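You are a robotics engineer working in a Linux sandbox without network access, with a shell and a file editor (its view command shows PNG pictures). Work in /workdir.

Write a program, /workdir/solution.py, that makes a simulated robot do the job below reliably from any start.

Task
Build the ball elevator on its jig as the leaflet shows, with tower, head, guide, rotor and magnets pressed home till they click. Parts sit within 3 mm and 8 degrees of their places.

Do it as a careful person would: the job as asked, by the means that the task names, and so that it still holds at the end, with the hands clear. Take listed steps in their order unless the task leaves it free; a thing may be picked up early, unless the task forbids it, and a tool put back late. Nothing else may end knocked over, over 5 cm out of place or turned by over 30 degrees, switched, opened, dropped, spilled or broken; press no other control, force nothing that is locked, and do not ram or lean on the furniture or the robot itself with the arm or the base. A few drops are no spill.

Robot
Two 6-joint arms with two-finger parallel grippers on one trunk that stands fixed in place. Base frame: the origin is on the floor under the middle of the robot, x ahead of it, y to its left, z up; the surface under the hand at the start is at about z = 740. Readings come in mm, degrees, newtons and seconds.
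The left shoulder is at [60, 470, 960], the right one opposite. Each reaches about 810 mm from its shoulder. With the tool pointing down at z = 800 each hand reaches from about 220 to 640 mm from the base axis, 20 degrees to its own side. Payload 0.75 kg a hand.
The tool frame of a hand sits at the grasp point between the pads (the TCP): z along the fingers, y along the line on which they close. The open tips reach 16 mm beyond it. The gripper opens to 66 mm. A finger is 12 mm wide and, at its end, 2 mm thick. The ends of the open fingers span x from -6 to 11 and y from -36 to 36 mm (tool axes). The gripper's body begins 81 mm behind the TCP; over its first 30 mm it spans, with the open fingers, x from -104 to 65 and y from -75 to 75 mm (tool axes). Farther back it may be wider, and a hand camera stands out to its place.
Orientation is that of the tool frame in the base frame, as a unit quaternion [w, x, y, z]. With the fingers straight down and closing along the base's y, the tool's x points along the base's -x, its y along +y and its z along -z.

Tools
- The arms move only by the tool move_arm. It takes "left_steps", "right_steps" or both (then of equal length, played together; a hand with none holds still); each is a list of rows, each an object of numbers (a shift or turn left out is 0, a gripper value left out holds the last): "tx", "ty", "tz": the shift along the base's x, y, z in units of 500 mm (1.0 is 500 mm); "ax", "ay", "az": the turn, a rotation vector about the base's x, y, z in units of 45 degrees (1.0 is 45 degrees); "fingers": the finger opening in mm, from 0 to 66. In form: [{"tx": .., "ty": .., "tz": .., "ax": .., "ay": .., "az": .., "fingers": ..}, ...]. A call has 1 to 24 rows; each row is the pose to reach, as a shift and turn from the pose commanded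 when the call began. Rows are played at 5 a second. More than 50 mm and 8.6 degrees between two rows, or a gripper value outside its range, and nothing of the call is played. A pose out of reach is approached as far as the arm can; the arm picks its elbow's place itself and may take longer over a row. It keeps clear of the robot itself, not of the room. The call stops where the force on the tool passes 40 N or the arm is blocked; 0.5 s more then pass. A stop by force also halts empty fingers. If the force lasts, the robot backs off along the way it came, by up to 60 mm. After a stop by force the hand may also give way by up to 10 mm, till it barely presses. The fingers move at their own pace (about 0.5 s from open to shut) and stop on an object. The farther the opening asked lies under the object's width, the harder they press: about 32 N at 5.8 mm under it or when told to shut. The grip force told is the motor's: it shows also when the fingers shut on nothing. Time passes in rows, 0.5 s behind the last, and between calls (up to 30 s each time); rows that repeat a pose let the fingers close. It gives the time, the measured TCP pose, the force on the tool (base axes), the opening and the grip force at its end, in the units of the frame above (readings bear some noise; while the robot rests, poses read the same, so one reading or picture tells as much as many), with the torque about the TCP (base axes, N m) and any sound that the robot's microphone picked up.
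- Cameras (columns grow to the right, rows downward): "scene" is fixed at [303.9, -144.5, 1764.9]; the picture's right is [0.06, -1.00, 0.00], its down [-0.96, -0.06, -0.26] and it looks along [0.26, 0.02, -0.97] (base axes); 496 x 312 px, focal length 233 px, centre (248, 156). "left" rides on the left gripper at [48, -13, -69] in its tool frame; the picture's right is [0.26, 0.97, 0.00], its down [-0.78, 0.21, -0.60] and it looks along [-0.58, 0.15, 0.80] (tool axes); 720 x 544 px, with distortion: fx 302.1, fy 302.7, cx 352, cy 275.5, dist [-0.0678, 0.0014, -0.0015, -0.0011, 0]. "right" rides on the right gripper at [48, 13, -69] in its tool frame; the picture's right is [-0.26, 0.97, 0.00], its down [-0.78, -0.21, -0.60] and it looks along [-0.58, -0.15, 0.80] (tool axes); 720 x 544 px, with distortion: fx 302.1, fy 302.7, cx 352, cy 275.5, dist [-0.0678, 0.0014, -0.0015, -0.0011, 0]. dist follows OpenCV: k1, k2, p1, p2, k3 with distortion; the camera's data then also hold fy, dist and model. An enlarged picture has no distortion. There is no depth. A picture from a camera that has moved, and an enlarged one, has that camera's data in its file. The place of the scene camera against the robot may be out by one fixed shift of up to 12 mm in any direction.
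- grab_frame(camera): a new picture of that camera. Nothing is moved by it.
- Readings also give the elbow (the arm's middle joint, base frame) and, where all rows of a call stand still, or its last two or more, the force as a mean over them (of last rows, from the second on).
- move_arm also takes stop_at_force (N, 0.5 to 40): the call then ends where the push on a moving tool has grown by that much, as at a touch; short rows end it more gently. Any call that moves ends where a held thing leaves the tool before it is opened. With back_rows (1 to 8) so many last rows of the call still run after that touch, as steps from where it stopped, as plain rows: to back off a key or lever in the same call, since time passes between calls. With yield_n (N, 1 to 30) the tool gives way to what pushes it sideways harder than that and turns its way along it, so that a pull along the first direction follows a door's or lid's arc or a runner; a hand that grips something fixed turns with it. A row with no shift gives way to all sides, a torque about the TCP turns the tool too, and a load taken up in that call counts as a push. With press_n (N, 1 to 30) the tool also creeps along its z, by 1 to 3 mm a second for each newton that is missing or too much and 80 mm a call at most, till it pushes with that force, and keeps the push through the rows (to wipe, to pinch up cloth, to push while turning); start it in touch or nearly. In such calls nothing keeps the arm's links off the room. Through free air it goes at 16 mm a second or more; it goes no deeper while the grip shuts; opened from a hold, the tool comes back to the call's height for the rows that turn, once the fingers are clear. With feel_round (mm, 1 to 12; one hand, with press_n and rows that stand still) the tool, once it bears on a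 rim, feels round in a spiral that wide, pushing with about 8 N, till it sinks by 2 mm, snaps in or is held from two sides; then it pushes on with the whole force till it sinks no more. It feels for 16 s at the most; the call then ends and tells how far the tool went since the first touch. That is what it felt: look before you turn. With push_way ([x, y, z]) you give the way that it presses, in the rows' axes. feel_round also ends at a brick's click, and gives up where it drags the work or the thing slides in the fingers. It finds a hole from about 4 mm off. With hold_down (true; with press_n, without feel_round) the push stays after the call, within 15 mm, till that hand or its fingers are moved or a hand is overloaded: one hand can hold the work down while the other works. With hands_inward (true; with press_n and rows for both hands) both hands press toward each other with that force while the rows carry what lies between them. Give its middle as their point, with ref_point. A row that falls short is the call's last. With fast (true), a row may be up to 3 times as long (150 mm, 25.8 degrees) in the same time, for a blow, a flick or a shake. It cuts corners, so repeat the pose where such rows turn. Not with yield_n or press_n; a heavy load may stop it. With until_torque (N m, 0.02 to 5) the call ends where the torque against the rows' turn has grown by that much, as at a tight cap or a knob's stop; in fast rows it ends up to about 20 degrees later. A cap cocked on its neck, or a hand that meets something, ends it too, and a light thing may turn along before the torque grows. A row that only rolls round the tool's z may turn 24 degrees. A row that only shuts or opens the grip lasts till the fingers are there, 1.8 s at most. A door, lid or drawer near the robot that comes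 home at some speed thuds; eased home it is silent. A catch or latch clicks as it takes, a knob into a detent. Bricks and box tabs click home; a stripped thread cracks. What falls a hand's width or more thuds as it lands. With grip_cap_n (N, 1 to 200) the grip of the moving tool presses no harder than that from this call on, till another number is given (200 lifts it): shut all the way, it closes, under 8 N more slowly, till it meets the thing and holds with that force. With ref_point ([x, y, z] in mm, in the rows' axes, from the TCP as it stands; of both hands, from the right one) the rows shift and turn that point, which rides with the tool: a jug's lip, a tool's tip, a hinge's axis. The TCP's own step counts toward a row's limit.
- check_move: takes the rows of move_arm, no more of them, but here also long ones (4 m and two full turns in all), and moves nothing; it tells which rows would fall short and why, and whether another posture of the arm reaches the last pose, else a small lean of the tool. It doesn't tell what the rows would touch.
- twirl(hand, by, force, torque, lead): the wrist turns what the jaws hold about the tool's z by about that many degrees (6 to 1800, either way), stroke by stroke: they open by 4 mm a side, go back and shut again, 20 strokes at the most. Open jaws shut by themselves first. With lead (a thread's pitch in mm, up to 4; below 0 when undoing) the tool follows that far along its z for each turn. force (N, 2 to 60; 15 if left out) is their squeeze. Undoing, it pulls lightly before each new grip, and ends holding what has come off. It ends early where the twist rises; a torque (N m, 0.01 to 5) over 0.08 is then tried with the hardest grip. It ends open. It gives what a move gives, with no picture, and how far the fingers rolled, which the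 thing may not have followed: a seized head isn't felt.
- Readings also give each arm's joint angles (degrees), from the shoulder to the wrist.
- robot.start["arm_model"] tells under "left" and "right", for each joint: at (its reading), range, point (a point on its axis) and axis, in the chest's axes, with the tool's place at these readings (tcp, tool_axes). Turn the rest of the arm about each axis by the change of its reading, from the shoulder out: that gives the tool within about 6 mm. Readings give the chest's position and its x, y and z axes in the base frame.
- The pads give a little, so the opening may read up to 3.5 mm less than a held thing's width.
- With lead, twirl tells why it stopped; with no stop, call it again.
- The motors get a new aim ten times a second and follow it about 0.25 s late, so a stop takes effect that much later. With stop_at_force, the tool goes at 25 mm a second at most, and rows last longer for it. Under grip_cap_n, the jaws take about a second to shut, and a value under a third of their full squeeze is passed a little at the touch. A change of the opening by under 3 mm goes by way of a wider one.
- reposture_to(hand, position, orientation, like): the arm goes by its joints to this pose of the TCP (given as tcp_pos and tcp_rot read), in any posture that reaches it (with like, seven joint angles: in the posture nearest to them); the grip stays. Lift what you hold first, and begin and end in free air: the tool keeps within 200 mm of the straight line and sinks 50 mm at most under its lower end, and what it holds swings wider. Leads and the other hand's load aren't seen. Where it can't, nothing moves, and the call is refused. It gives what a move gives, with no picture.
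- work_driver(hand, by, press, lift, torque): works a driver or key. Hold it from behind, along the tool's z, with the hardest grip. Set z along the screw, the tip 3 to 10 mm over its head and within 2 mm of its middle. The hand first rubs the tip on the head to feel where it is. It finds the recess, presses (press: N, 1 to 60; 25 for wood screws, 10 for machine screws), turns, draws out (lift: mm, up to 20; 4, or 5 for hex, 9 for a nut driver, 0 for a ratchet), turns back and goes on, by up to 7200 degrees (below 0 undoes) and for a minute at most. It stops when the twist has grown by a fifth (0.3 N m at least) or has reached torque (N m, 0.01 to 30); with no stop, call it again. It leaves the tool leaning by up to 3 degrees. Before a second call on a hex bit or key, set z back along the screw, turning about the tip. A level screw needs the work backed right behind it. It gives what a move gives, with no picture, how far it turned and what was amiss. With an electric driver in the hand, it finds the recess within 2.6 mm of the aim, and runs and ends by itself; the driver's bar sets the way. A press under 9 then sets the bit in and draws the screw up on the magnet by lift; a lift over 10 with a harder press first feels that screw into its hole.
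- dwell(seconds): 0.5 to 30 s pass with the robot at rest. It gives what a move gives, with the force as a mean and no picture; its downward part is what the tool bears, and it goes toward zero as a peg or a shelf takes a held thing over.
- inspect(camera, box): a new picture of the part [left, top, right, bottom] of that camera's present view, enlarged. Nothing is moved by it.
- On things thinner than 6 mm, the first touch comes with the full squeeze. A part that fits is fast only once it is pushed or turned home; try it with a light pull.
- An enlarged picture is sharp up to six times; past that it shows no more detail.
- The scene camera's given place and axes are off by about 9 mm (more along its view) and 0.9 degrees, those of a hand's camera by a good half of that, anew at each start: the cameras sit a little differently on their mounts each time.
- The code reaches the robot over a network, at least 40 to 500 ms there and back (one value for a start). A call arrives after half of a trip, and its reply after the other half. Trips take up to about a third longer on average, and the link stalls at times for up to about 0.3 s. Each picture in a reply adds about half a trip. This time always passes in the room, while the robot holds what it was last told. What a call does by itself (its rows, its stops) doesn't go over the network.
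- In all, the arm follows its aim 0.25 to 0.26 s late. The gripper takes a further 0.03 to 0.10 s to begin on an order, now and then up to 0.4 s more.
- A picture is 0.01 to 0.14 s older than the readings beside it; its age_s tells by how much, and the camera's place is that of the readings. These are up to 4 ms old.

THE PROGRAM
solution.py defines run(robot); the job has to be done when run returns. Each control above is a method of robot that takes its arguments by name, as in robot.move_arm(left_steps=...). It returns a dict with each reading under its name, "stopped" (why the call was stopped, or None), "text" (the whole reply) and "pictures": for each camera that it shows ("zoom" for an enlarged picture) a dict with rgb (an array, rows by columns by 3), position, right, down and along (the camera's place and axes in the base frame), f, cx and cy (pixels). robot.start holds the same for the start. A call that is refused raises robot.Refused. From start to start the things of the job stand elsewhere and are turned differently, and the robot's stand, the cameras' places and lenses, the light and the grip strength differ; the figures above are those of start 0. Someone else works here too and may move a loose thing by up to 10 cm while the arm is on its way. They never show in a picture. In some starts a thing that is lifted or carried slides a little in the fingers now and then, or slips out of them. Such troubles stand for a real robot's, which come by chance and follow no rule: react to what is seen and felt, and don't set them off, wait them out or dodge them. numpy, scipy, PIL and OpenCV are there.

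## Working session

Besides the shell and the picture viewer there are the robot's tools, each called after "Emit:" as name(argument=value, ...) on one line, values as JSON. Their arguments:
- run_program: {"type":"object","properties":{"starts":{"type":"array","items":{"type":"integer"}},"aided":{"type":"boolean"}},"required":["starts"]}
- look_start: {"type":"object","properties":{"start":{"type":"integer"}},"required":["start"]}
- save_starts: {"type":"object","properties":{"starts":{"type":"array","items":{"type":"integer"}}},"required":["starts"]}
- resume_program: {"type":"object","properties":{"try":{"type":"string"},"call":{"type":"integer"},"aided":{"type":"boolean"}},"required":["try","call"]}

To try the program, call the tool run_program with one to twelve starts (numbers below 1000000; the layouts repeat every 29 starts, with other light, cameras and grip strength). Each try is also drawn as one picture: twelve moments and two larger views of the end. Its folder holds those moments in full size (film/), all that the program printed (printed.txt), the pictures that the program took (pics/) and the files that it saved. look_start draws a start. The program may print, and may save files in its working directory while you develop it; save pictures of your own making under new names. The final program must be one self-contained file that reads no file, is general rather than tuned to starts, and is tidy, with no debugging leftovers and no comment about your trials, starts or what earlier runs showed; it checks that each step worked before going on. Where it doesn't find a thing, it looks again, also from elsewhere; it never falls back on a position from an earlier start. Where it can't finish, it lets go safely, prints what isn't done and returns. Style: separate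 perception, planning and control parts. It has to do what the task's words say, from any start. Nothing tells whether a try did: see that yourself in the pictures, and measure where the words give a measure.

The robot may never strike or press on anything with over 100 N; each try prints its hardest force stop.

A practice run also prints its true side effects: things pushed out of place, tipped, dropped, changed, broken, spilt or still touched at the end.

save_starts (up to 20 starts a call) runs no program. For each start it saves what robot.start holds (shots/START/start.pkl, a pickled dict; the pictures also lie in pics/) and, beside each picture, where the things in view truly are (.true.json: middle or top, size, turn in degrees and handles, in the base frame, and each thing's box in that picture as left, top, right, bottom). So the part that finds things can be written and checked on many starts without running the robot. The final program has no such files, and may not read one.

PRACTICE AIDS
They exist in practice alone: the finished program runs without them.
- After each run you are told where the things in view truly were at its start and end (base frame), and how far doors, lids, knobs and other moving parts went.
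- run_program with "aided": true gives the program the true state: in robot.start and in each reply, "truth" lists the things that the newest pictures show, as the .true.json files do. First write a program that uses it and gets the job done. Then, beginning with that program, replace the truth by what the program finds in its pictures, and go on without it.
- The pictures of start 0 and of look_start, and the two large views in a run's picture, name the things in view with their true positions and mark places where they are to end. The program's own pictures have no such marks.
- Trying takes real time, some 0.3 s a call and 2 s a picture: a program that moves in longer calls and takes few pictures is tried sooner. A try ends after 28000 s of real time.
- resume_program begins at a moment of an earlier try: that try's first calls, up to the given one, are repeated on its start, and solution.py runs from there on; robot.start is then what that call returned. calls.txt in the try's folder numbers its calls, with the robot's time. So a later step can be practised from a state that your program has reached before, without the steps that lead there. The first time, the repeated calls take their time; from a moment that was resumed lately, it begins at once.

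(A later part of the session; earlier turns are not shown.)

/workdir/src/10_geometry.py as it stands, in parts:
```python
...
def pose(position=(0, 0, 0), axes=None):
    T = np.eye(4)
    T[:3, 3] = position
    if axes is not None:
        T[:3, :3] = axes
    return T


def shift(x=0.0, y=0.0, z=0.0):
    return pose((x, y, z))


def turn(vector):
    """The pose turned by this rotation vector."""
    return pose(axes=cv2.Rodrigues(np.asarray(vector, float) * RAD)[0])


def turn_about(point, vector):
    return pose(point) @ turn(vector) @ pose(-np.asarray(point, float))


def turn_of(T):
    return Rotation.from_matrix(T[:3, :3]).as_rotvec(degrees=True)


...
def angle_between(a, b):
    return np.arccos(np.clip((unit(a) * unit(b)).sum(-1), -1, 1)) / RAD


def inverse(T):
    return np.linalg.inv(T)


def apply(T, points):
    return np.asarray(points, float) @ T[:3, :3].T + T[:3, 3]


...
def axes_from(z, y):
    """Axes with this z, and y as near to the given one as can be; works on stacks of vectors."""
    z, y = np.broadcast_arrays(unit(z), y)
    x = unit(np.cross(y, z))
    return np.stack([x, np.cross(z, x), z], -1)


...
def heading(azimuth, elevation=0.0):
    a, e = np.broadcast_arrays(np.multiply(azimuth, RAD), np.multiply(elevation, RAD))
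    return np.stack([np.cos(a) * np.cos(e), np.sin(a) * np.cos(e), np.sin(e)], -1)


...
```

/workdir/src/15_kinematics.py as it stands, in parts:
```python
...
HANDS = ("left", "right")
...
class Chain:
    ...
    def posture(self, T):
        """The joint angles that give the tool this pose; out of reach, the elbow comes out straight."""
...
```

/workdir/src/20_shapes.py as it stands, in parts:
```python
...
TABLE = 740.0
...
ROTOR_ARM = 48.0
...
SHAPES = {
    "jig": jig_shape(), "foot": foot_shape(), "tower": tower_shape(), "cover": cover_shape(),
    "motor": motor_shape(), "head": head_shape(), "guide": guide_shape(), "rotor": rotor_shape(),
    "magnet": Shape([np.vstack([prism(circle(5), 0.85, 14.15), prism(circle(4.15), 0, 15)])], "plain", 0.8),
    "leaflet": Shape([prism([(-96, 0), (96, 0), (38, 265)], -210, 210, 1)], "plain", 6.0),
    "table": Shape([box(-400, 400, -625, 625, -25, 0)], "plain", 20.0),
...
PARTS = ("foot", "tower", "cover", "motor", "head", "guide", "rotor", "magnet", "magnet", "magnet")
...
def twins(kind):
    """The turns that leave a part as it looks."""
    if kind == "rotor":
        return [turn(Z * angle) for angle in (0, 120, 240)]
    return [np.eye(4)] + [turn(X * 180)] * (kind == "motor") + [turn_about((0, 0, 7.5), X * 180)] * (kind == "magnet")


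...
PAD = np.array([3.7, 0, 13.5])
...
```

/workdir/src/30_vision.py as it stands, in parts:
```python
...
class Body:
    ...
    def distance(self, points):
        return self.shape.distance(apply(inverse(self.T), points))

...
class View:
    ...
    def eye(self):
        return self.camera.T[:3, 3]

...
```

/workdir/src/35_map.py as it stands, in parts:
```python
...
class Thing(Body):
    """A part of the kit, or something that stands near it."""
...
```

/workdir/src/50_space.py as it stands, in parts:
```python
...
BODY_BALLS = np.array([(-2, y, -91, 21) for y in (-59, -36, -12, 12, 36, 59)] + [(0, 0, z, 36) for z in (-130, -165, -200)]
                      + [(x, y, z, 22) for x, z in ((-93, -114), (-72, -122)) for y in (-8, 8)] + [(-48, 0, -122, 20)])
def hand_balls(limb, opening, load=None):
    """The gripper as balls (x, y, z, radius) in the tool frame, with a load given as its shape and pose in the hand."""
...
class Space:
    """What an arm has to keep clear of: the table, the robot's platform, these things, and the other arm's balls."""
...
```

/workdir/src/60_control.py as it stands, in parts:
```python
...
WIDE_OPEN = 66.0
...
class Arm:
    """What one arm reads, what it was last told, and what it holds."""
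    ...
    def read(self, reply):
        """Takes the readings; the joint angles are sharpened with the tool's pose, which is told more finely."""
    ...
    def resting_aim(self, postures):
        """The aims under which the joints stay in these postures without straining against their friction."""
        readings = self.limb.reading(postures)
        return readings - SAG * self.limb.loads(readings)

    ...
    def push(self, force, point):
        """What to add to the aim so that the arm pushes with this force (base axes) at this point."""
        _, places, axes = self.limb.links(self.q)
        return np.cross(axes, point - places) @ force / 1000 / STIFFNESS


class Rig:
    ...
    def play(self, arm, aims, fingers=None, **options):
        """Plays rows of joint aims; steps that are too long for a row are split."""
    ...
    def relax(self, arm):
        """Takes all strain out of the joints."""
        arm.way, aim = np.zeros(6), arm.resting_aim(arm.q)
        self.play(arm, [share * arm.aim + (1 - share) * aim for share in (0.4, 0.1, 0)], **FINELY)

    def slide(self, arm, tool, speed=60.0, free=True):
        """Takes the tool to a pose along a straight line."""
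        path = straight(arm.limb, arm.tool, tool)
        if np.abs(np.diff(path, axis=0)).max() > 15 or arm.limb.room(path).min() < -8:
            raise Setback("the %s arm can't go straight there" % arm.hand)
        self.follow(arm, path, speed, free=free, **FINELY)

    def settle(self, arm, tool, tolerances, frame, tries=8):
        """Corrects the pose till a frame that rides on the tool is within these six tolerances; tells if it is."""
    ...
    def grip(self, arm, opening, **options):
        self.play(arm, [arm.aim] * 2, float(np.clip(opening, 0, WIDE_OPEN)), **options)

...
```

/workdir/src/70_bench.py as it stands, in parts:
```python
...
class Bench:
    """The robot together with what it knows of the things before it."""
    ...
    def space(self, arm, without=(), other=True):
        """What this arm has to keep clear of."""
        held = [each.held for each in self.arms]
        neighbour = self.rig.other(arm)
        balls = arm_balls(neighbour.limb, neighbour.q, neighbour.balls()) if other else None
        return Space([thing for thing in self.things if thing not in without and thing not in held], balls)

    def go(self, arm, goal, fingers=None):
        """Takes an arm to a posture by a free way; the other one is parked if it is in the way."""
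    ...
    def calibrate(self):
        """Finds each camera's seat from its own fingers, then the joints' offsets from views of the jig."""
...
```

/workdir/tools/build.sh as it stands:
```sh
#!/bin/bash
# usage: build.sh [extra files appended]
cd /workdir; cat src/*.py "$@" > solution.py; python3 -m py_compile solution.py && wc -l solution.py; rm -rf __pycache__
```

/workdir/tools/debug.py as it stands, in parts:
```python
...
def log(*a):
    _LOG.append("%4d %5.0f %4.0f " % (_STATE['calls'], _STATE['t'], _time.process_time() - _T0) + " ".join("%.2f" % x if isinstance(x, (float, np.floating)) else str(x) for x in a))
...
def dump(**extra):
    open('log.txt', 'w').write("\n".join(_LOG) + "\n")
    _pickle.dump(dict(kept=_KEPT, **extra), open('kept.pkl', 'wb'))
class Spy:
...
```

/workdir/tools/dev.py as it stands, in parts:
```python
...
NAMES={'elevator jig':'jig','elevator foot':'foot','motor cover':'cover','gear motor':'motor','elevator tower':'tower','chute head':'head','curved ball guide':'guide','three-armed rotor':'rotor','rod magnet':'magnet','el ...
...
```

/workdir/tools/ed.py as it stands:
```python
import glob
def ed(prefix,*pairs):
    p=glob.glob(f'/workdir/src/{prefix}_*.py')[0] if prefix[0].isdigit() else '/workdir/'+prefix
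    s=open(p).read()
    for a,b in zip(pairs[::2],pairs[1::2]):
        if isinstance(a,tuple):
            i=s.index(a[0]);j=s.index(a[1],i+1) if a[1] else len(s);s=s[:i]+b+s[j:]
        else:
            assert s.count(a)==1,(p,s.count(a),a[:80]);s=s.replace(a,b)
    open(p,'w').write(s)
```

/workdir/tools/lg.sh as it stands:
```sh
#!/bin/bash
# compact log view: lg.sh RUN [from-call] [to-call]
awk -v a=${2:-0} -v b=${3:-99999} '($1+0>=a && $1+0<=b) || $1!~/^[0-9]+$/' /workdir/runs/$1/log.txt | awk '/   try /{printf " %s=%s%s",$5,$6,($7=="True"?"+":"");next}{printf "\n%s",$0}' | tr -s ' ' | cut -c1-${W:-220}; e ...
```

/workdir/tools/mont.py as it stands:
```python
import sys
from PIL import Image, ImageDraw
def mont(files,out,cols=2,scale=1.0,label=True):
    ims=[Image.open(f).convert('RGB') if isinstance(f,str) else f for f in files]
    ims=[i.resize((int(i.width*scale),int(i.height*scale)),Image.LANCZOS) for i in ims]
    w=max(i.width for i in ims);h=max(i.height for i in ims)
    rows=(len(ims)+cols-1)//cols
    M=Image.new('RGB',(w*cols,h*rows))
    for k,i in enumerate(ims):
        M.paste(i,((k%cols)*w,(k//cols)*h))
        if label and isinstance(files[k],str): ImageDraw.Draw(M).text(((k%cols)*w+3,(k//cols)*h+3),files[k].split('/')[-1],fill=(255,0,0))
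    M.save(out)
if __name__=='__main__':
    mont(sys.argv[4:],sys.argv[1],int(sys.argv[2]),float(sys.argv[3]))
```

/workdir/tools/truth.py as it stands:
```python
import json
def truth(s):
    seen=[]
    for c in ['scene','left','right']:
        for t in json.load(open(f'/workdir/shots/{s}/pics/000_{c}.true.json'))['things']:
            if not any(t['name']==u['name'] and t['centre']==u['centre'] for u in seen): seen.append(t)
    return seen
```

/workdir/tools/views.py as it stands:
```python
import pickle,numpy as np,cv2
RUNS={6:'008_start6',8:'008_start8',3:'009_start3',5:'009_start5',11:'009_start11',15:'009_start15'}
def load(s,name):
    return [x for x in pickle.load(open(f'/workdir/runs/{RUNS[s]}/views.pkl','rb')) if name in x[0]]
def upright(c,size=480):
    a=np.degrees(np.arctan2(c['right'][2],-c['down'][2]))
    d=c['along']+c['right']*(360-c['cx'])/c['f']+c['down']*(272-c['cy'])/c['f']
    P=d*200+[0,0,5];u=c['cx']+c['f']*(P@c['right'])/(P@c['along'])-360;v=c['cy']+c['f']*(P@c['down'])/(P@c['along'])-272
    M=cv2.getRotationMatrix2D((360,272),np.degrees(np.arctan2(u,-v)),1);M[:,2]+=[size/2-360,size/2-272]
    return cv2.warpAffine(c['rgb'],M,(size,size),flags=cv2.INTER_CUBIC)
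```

```bash
cd /workdir && export OMP_NUM_THREADS=1 OPENBLAS_NUM_THREADS=1 && cat > src/55_grasps.py <<'E'

# ======================================================================================================
# Planning: how to hold the parts
# ======================================================================================================

# Where the pads meet a part: the point between them, the line along which they close, the width, and a cost.
PINCHES = {
    "foot": [((5, 0, 10), Y, 58, 0), ((38.4, 0, 10.5), X, 13.2, 2)],
    "tower": [((0, 0, 36), Y, 42, 0), ((0, 0, 50), Y, 42, 0.3), ((0, 15, 36), X, 29, 1.5), ((0, -15, 36), X, 29, 1.5)],
    "cover": [((4.7, 0, 28.7), Y, 25.9, 0), ((4.7, 0, 28.7), X, 9.4, 0)],
    "motor": [((5, 0, 4), Y, 16, 0), ((4, 0, 1), Y, 16, 0.2)],
    "head": [((-3, 4, 51.5), Y, 40.15, 0), ((-3.2, 8, 50.5), X, 36.5, 0.8)],
    "guide": [((-1, -0.8, 7), Y, 13.3, 0), ((-20, -5.5, 6.6), Z, 13.2, 2), ((-24.2, -13.3, 6.6), Z, 13.2, 2.5)],
    "rotor": [((0, 0, 17), heading(angle), 15.86, 0) for angle in (0, 30)],
    "magnet": [((0, 0, 12), Y, 10, 0)],
}
STAND_OFF = 45.0


def same_ways(kind):
    """The turns of a part that make no difference to the elevator."""
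    if kind == "magnet":
        return np.array([twin @ turn(Z * angle) for twin in twins(kind) for angle in range(0, 360, 15)])
    return np.array(twins(kind)[:1 if kind == "motor" else None])


@lru_cache(maxsize=None)
def grasps(kind):
    """The tool poses, in a part's frame, that hold it; their widths; and their costs."""
    found = []
    for point, line, width, cost in PINCHES[kind]:
        balls = hand_balls(None, width + 1.5)
        balls = np.vstack([balls - (0, 0, back, 0) for back in (0, 8, 16, 30)])
        for angle, side in itertools.product(range(0, 360, 10), (1, -1)[:1 if kind == "magnet" else 2]):
            tool = pose(point, axes_from(X if line[2] else -Z, side * line)) @ turn(Y * angle) @ pose(-PAD)
            if (SHAPES[kind].distance(apply(tool, balls[:, :3])) > balls[:, 3]).all():
                found.append((tool, width, cost))
    return tuple(np.array(column) for column in zip(*found))


def reach_costs(limb, tools, out):
    """What it costs the joints to come to each tool pose along its z, and to leave it this way; and the postures."""
    stations = np.stack([tools, tools @ shift(z=-12), tools @ shift(z=-STAND_OFF), pose(out * 12) @ tools,
                         pose(out * 35) @ tools], -3)
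    postures = limb.posture(stations)
    room = limb.room(postures).min(-1)
    smooth = np.ptp(postures, axis=-2).max(-1) < 40
    return np.where(smooth & (room > 0), 6 / (np.abs(room) + 4), np.inf), postures


def hold_costs(limb, kind, T, out, space=None):
    """For each grasp of a part at pose T its cost, and the turn of the part that suits it best.

    Without a space, only the level on which the part lies is kept clear of.
    """
    tools, widths, _ = grasps(kind)
    tools = T @ same_ways(kind)[:, None] @ tools
    costs = np.full(tools.shape[:2], np.inf)
    for width in np.unique(widths):
        balls = hand_balls(limb, min(width + 6, WIDE_OPEN))
        level = TABLE if space else apply(T, SHAPES[kind].corners)[:, 2].min()
        height = (tools[..., 2, :3] @ balls[:, :3].T - 1.3 * balls[:, 3]).min(-1) + tools[..., 2, 3] - level
        chosen = (height > 1) & (widths == width)
        reach, postures = reach_costs(limb, tools[chosen], out)
        clearance, good = np.minimum(height[chosen], 8), np.isfinite(reach)
        if space and good.any():
            clearance[good] = space.clearance(limb, postures[good].reshape(-1, 6), balls, 8).reshape(good.sum(), -1).min(1)
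        costs[chosen] = reach + np.where(clearance > 0.2, 3 / (np.abs(clearance) + 0.7), np.inf)
    costs += 0.5 * (1 + tools[..., 2, 2]) + 0.5 * (1 + tools[..., :3, 2] @ out)
    return costs.min(0), same_ways(kind)[costs.argmin(0)]
E
cat > tmp/e.py <<'E'
import sys;sys.path.insert(0,'tools')
from ed import ed
ed('00','import itertools\n','import itertools\nfrom collections import namedtuple\n')
ed('20','USUAL_RESTS = ','''
# How each part joins the elevator: what it goes into and at which pose, how deep it goes along its own -z, the point
# that goes in first, and whether it clicks.
Join = namedtuple("Join", "host seat depth nose clicks")
JOINS = {
    "foot": Join("jig", shift(z=9), 5, (0, 0, 0), False),
    "tower": Join("foot", shift(21.55, 0, 14), 9, (0, 0, -9), True),
    "cover": Join("tower", shift(9.3, 0, 42.5), 19.8, (1.3, 0, 0), False),
    "motor": Join("tower", shift(-24.8, 0, 62.3), 8, (22, 0, -8), False),
    "head": Join("tower", shift(-3, 0, 62.3), 8, (0, 0, -8), True),
    "guide": Join("head", shift(-9.02, 15.6, 56.8), 8.1, (0, 0, -8.1), True),
    "rotor": Join("motor", pose((-1.5, 0, 0), axes_from(-X, -Y)), 8.8, (0, 0, 0), True),
    "magnet": Join("rotor", shift(ROTOR_ARM, 0, 2.95), 6.65, (0, 0, 0), True),
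}
USUAL_RESTS = ''','PAD = np.array([3.7, 0, 13.5])','PAD = np.array([3.7, 0, 13.5])\nWIDE_OPEN = 66.0')
ed('60','\nWIDE_OPEN = 66.0','','0.13, 0.09, 0.08','0.14, 0.15, 0.08')
ed('50','''    camera = [np.r_[apply(limb.mount, (0, 0, -14)), 15], np.r_[apply(limb.mount, (0, 22, -6)), 13]]
    balls = [finger, finger * (1, -1, 1, 1), BODY_BALLS, camera]
''','''    balls = [finger, finger * (1, -1, 1, 1), BODY_BALLS]
    if limb is not None:
        balls += [np.r_[apply(limb.mount, (0, 0, -14)), 15], np.r_[apply(limb.mount, (0, 22, -6)), 13]]
''')
E
python3 tmp/e.py; cat >> tools/dev.py <<'E'
def start_of(s): return pickle.load(open(f'/workdir/shots/{s}/start.pkl','rb'))
def layout(s):
    out=[]
    for t in truth(s):
        k=NAMES.get(t['name'])
        if k in('jig','white tray','dark tray'): out.append(Thing(k,shift(*t['centre'][:2],740)@turn(Z*t['yaw'])))
    return sorted(out,key=lambda t:t.kind!='jig')+[Thing('leaflet',shift(max(754,out[0].T[0,3]+210),-60,740))]
E
cat > tmp/t.py <<'E'
exec(open('/workdir/tools/dev.py').read())
limbs=[Arm(h,start_of(0)).limb for h in HANDS]
print({k:len(grasps(k)[0]) for k in PINCHES})
for s in range(19):
    t0=time.time();things=layout(s);by={'jig':things[0]};out=[];m=0
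    for k in PARTS:
        T=by[JOINS[k].host].T@(turn(Z*120*m) if k=='magnet' else np.eye(4))@JOINS[k].seat;m+=k=='magnet'
        c=[(hold_costs(l,k,T@shift(z=2*(k=='magnet')),T[:3,2],Space(things))[0]+grasps(k)[2]) for l in limbs]
        ang=angle_between(grasps(k)[0][:,:3,2],-Z)
        out.append(k[:3]+' '+'/'.join(('%3d'%ang[x<6].min() if (x<6).any() else '  -') for x in c))
        by[k]=Thing(k,T);things.append(by[k])
    print('%2d'%s,' '.join(out),'%.1f'%(time.time()-t0))
E
python3 tmp/t.py
```

```text
{'foot': 59, 'tower': 132, 'cover': 144, 'motor': 97, 'head': 101, 'guide': 160, 'rotor': 48, 'magnet': 36}
 0 foo  19/  0 tow  29/  0 cov  29/  0 mot   -/  0 hea  29/  0 gui  90/  0 rot   -/ 50 mag   -/ 50 mag  29/ 19 mag   -/ 40 1.1
 1 foo   -/  - tow  50/ 29 cov  50/ 39 mot  39/  - hea  50/ 40 gui  90/ 90 rot   0/ 19 mag  19/ 29 mag   0/  9 mag   0/ 29 0.5
 2 foo  30/  0 tow  29/  0 cov  29/  0 mot   -/  0 hea  30/  0 gui  90/  0 rot  29/ 19 mag  39/ 29 mag  39/  9 mag  19/  9 0.9
 3 foo  30/ 19 tow  39/ 40 cov  30/ 19 mot   -/ 30 hea  30/ 30 gui  90/ 30 rot  50/  - mag  50/  - mag  29/ 19 mag  50/ 29 0.6
 4 foo   0/  0 tow   0/  0 cov   0/  0 mot   9/  0 hea   9/  0 gui   9/  0 rot   -/  0 mag   -/ 19 mag  19/  0 mag 119/  0 1.3
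 5 foo   9/  9 tow  29/  9 cov  19/  9 mot   9/ 19 hea  19/ 19 gui  19/ 29 rot   0/  - mag  29/  - mag   0/ 19 mag   0/  - 0.8
 6 foo  29/  - tow  39/  - cov  39/  - mot  29/ 50 hea  39/ 69 gui  29/ 90 rot   0/  9 mag  19/ 19 mag   9/  0 mag   0/ 19 0.5
 7 foo   -/ 29 tow   -/ 29 cov   -/ 39 mot   -/ 29 hea   -/ 39 gui   -/ 90 rot   -/  0 mag   -/ 19 mag   -/  0 mag  19/  9 0.4
 8 foo   -/ 19 tow   -/ 29 cov   -/ 29 mot   -/ 19 hea   -/ 29 gui  90/ 29 rot  29/  0 mag   -/ 19 mag  40/  0 mag   9/  0 0.4
 9 foo  19/ 29 tow  19/ 39 cov  19/ 29 mot  50/ 29 hea  29/ 29 gui  69/ 29 rot   -/  - mag   -/  - mag  19/  - mag   -/ 39 0.6
10 foo  30/  0 tow  29/  0 cov  30/  0 mot   -/  0 hea  40/  0 gui  90/  0 rot  69/  - mag   -/  - mag  30/ 19 mag   -/ 29 1.0
11 foo  40/ 19 tow  39/ 29 cov  50/ 19 mot  39/  - hea  50/ 29 gui  90/ 90 rot   0/  - mag  29/  - mag   0/ 19 mag   0/  - 0.5
12 foo   -/ 30 tow   -/ 29 cov   -/ 29 mot   -/ 50 hea   -/ 40 gui  90/ 59 rot   -/  - mag   -/  - mag  29/ 19 mag   -/  - 0.2
13 foo   9/  0 tow   9/  0 cov   9/  0 mot   -/  0 hea   9/  0 gui  90/  0 rot  39/ 19 mag  50/ 39 mag  39/ 19 mag  29/ 19 1.2
14 foo   -/  0 tow  50/  0 cov  59/  0 mot   -/  0 hea  50/  0 gui  90/  0 rot  40/ 19 mag  59/ 29 mag  59/  9 mag  29/  9 0.7
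15 foo   9/  9 tow   9/ 29 cov  19/  9 mot   9/ 19 hea  19/ 19 gui  29/ 29 rot   0/  - mag  29/  - mag   0/ 19 mag   0/  - 0.8
16 foo  19/  9 tow  29/  9 cov  29/  9 mot  19/ 19 hea  29/ 19 gui  29/ 29 rot   0/  - mag  19/  - mag   0/ 19 mag   0/  - 0.7
17 foo  19/  9 tow  29/  9 cov  29/  9 mot  19/ 19 hea  29/ 19 gui  29/ 29 rot   0/  - mag  19/  - mag   0/ 19 mag   0/  - 0.7
18 foo   -/  0 tow  50/  0 cov  50/  0 mot  39/  0 hea  50/  0 gui  90/  0 rot  19/ 19 mag  39/ 29 mag  29/ 19 mag   9/  9 1.5
```

```bash
cd /workdir && cat > exp/c6.py <<'E'
def run(robot):
    robot = Spy(robot); b = Bench(robot); rig = b.rig
    try:
        b.calibrate(); b.margin = 30
        arm = b.rig.arms['right']; J = b.jig.T; inner = J[1, 3] > -110
        c = [J @ pose((0, s * 42.2 * (not inner), 11.2), axes_from(-Z, Y * f)) @ pose(-PAD) for s in (1, -1) for f in (1, -1)]
        G = max(c, key=lambda T: arm.limb.room(arm.limb.posture(T)))
        b.go(arm, arm.limb.posture(shift(z=60) @ G), fingers=42)
        rig.slide(arm, shift(z=10) @ G); rig.slide(arm, G); rig.settle(arm, G, (1, 1, .6, 1, 1, 1), pose(PAD))
        rig.grip(arm, 66 * inner); log('grip', arm.opening, arm.force)
        for a, x in [(a, 0) for a in range(5, 65, 10)] + [(55, x) for x in range(10, 100, 15)]:
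            H = shift(x * (1 if inner else -1)) @ turn_about(b.jig.centre, Z * -a) @ G
            rig.play(arm, [arm.resting_aim(arm.limb.posture(H)) + arm.push(-3 * Z, arm.tool[:3, 3])] * 4)
            log('move', a, x, H[:3, 3] - arm.tool[:3, 3], turn_of(H @ inverse(arm.tool)), arm.opening, arm.force)
        rig.relax(arm); rig.grip(arm, 42); rig.slide(arm, shift(z=80) @ arm.tool)
    except Exception: log(_tb.format_exc()[-200:])
    finally: dump()
E
tools/build.sh tools/debug.py exp/c6.py
```

```text
2036 solution.py
```

Emit:
run_program(starts=[14,2], aided=true)

```text
start 14: the program ran to its end; ended at 135 s after 63 calls; force stops 0; side effects: none; picture: runs/024_start14/film.png
truly, at the start (base frame, mm): elevator jig middle [454.0, -145.0, 747.0], turned 9.0 degrees; elevator foot middle [370.0, -506.0, 747.0], turned 139.0 degrees; motor cover middle [638.0, -401.0, 745.0], turned -30.0 degrees; gear motor middle [487.0, -337.0, 752.0], turned -30.0 degrees; elevator tower middle [571.0, -165.0, 776.0], turned 83.0 degrees; chute head middle [613.0, 144.0, 772.0], turned -62.0 degrees; curved ball guide middle [423.0, 108.0, 753.0], turned 156.0 degrees; three-armed rotor middle [381.0, 220.0, 755.0], turned 118.0 degrees; rod magnet middle [583.0, 270.0, 747.0], turned -37.0 degrees; rod magnet middle [363.0, -58.0, 747.0], turned -8.0 degrees; rod magnet middle [332.0, -68.0, 747.0], turned -82.0 degrees; elevator parts tray middle [435.0, -340.0, 749.0], turned -90.0 degrees; rotor parts tray middle [408.0, 179.0, 746.0], turned -75.0 degrees
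truly, at the end (base frame, mm): elevator jig middle [390.0, -163.0, 747.0], turned -48.0 degrees; elevator foot middle [371.0, -519.0, 747.0], turned 143.0 degrees; motor cover middle [638.0, -401.0, 745.0], turned -30.0 degrees; gear motor middle [480.0, -353.0, 752.0], turned -28.0 degrees; elevator tower middle [571.0, -165.0, 776.0], turned 83.0 degrees; chute head middle [613.0, 144.0, 772.0], turned -62.0 degrees; curved ball guide middle [423.0, 108.0, 753.0], turned 156.0 degrees; three-armed rotor middle [381.0, 220.0, 755.0], turned 118.0 degrees; rod magnet middle [363.0, -58.0, 747.0], turned -8.0 degrees; rod magnet middle [332.0, -68.0, 747.0], turned -82.0 degrees; elevator parts tray middle [428.0, -359.0, 749.0], turned -88.0 degrees; rotor parts tray middle [408.0, 179.0, 746.0], turned -75.0 degrees; ball elevator leaflet middle [777.0, -97.0, 873.0], turned -96.0 degrees

start 2: the program ran to its end; ended at 141 s after 67 calls; force stops 0; side effects: none; picture: runs/024_start2/film.png
truly, at the start (base frame, mm): elevator jig middle [424.0, -82.0, 747.0], turned 15.0 degrees; elevator foot middle [377.0, -298.0, 751.0], turned -86.0 degrees; motor cover middle [300.0, -192.0, 745.0], turned 56.0 degrees; gear motor middle [487.0, -337.0, 752.0], turned -30.0 degrees; elevator tower middle [581.0, -303.0, 776.0], turned 82.0 degrees; chute head middle [281.0, -359.0, 772.0], turned 6.0 degrees; curved ball guide middle [594.0, -108.0, 753.0], turned -41.0 degrees; three-armed rotor middle [523.0, 390.0, 751.0], turned -109.0 degrees; rod magnet middle [298.0, -34.0, 747.0], turned 41.0 degrees; rod magnet middle [555.0, 1.0, 747.0], turned 95.0 degrees; rod magnet middle [593.0, 36.0, 747.0], turned -62.0 degrees; rotor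 parts tray middle [412.0, 118.0, 746.0], turned -89.0 degrees; elevator parts tray middle [435.0, -340.0, 749.0], turned -90.0 degrees
truly, at the end (base frame, mm): elevator jig middle [488.0, -66.0, 747.0], turned -38.0 degrees; elevator foot middle [377.0, -298.0, 751.0], turned -86.0 degrees; motor cover middle [300.0, -192.0, 745.0], turned 56.0 degrees; gear motor middle [487.0, -337.0, 752.0], turned -30.0 degrees; elevator tower middle [581.0, -303.0, 776.0], turned 82.0 degrees; chute head middle [281.0, -359.0, 772.0], turned 6.0 degrees; curved ball guide middle [594.0, -108.0, 753.0], turned -41.0 degrees; three-armed rotor middle [523.0, 390.0, 751.0], turned -109.0 degrees; rod magnet middle [298.0, -34.0, 747.0], turned 41.0 degrees; rod magnet middle [555.0, 1.0, 747.0], turned 95.0 degrees; rod magnet middle [593.0, 36.0, 747.0], turned -62.0 degrees; rotor parts tray middle [415.0, 127.0, 746.0], turned -88.0 degrees; elevator parts tray middle [435.0, -340.0, 749.0], turned -90.0 degrees; ball elevator leaflet middle [776.0, -82.0, 873.0], turned -77.0 degrees
```

```bash
cd /workdir && for s in 14 2; do tools/lg.sh 024_start$s 40| sed 's/trim=//g'; done
```

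```text
 0.93
 48 110 3 grip 25.40 [-0.97 0.03 -0.35]
 49 111 3 move 5 0 [-2.92 -1.06 0.17] [ 0.06 0.49 -2.27] 26.00 [6.03 3.06 3.03]
 50 113 3 move 15 0 [-5.21 -0.08 0.1 ] [-0.01 0.55 -2.08] 28.20 [10.68 4.98 1.63]
 51 115 3 move 25 0 [-5.72 1.96 0.24] [ 0.1 0.61 -2.23] 30.10 [11.05 3.55 2.74]
 52 116 3 move 35 0 [-5.78 3.24 0.07] [ 0.46 0.6 -2.4 ] 32.20 [8.7 1.15 3.37]
 53 118 3 move 45 0 [-5.68 4.01 0.19] [ 0.55 0.49 -3.17] 34.10 [7.64 0.74 4.71]
 54 120 3 move 55 0 [-4.71 3.92 0.25] [ 0.64 0.61 -3.42] 35.60 [7.52 0.1 4.61]
 55 121 3 move 55 10 [-5.41 2.53 0.19] [ 0.24 0.7 -2.1 ] 32.90 [7.76 2.17 1.48]
 56 123 3 move 55 25 [-7.99 1.89 0.12] [ 0.23 0.8 -1.58] 30.10 [12.23 4.92 1.36]
 57 124 3 move 55 40 [-7.49 2.07 -0.02] [ 0.11 0.98 -1.1 ] 27.60 [12.76 5.41 0.46]
 58 126 3 move 55 55 [-7.6 1.06 0.16] [ 0.27 0.98 -0.85] 26.00 [13.63 5.44 0.19]
 59 128 3 move 55 70 [-8.69 1.66 0.2 ] [0.08 0.92 0.19] 25.40 [14.73 5.06 0.22]
 60 129 3 move 55 85 [-9.28 2.47 0.1 ] [0.09 0.89 0.9 ] 25.40 [14.48 3.98 0.35]

 1.03 1.10 1.20 1.77 1.49 1.20 1.36 1.49
 53 118 4 grip 52.20 [-1.56 -2.44 -0.26]
 54 120 4 move 5 0 [ 0.1 -0.04 -1.01] [-0. 0.07 -3.13] 52.20 [ 0.9 -0.08 3.76]
 55 121 4 move 15 0 [ 1.6 -0.31 -1.15] [ 0.15 0.03 -3.13] 52.50 [-3.98 -5. 2.77]
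 56 123 4 move 25 0 [ 2.62 -1.15 -1.65] [ 0.21 -0.07 -3.02] 52.70 [-6.7 -6.65 0.32]
 57 125 4 move 35 0 [ 3.09 -1.92 -2.16] [ 0.2 0.15 -2.81] 52.90 [-6.05 -5.46 0.41]
 58 127 4 move 45 0 [ 2.89 -2.05 -2.38] [ 0.16 0.28 -3.29] 53.10 [-5.53 -4.91 2.36]
 59 128 4 move 55 0 [ 2.78 -1.99 -2.75] [ 0.14 0.39 -3.26] 53.40 [-5.82 -5.27 1.93]
 60 130 4 move 55 10 [10.12 -3.94 -2.99] [ 0.34 -0.42 -2.12] 53.70 [-15.5 -12.02 5.93]
 61 132 4 move 55 25 [16.18 -7.96 -3.68] [ 0.01 -0.9 -1.6 ] 54.00 [-19.28 -11.36 7.89]
 62 133 4 move 55 40 [ 16.93 -11.82 -3.86] [-0.26 -0.97 -1.81] 54.10 [-19.6 -9.83 6.37]
 63 135 4 move 55 55 [ 15.73 -11.84 -4.31] [-0.51 -0.92 -1.24] 54.10 [-17.82 -7.93 3.81]
 64 136 4 move 55 70 [ 18.32 -14.25 -4.46] [-0.58 -1.07 -1.66] 54.10 [-21.3 -9.36 5.75]
 65 138 4 move 55 85 [ 18.48 -15.96 -4.75] [-0.55 -1. -1.88] 54.10 [-20.68 -8.62 5.09]
 67 141 4 ~~~^^^^^^^^^^^^^^^^^^^^^^^^^^^^^
 File "solution.py", line 1739, in slide
 raise Setback("the %s arm can't go straight there" % arm.hand)
<run_path>.Setback: the right arm can't go straight there
```

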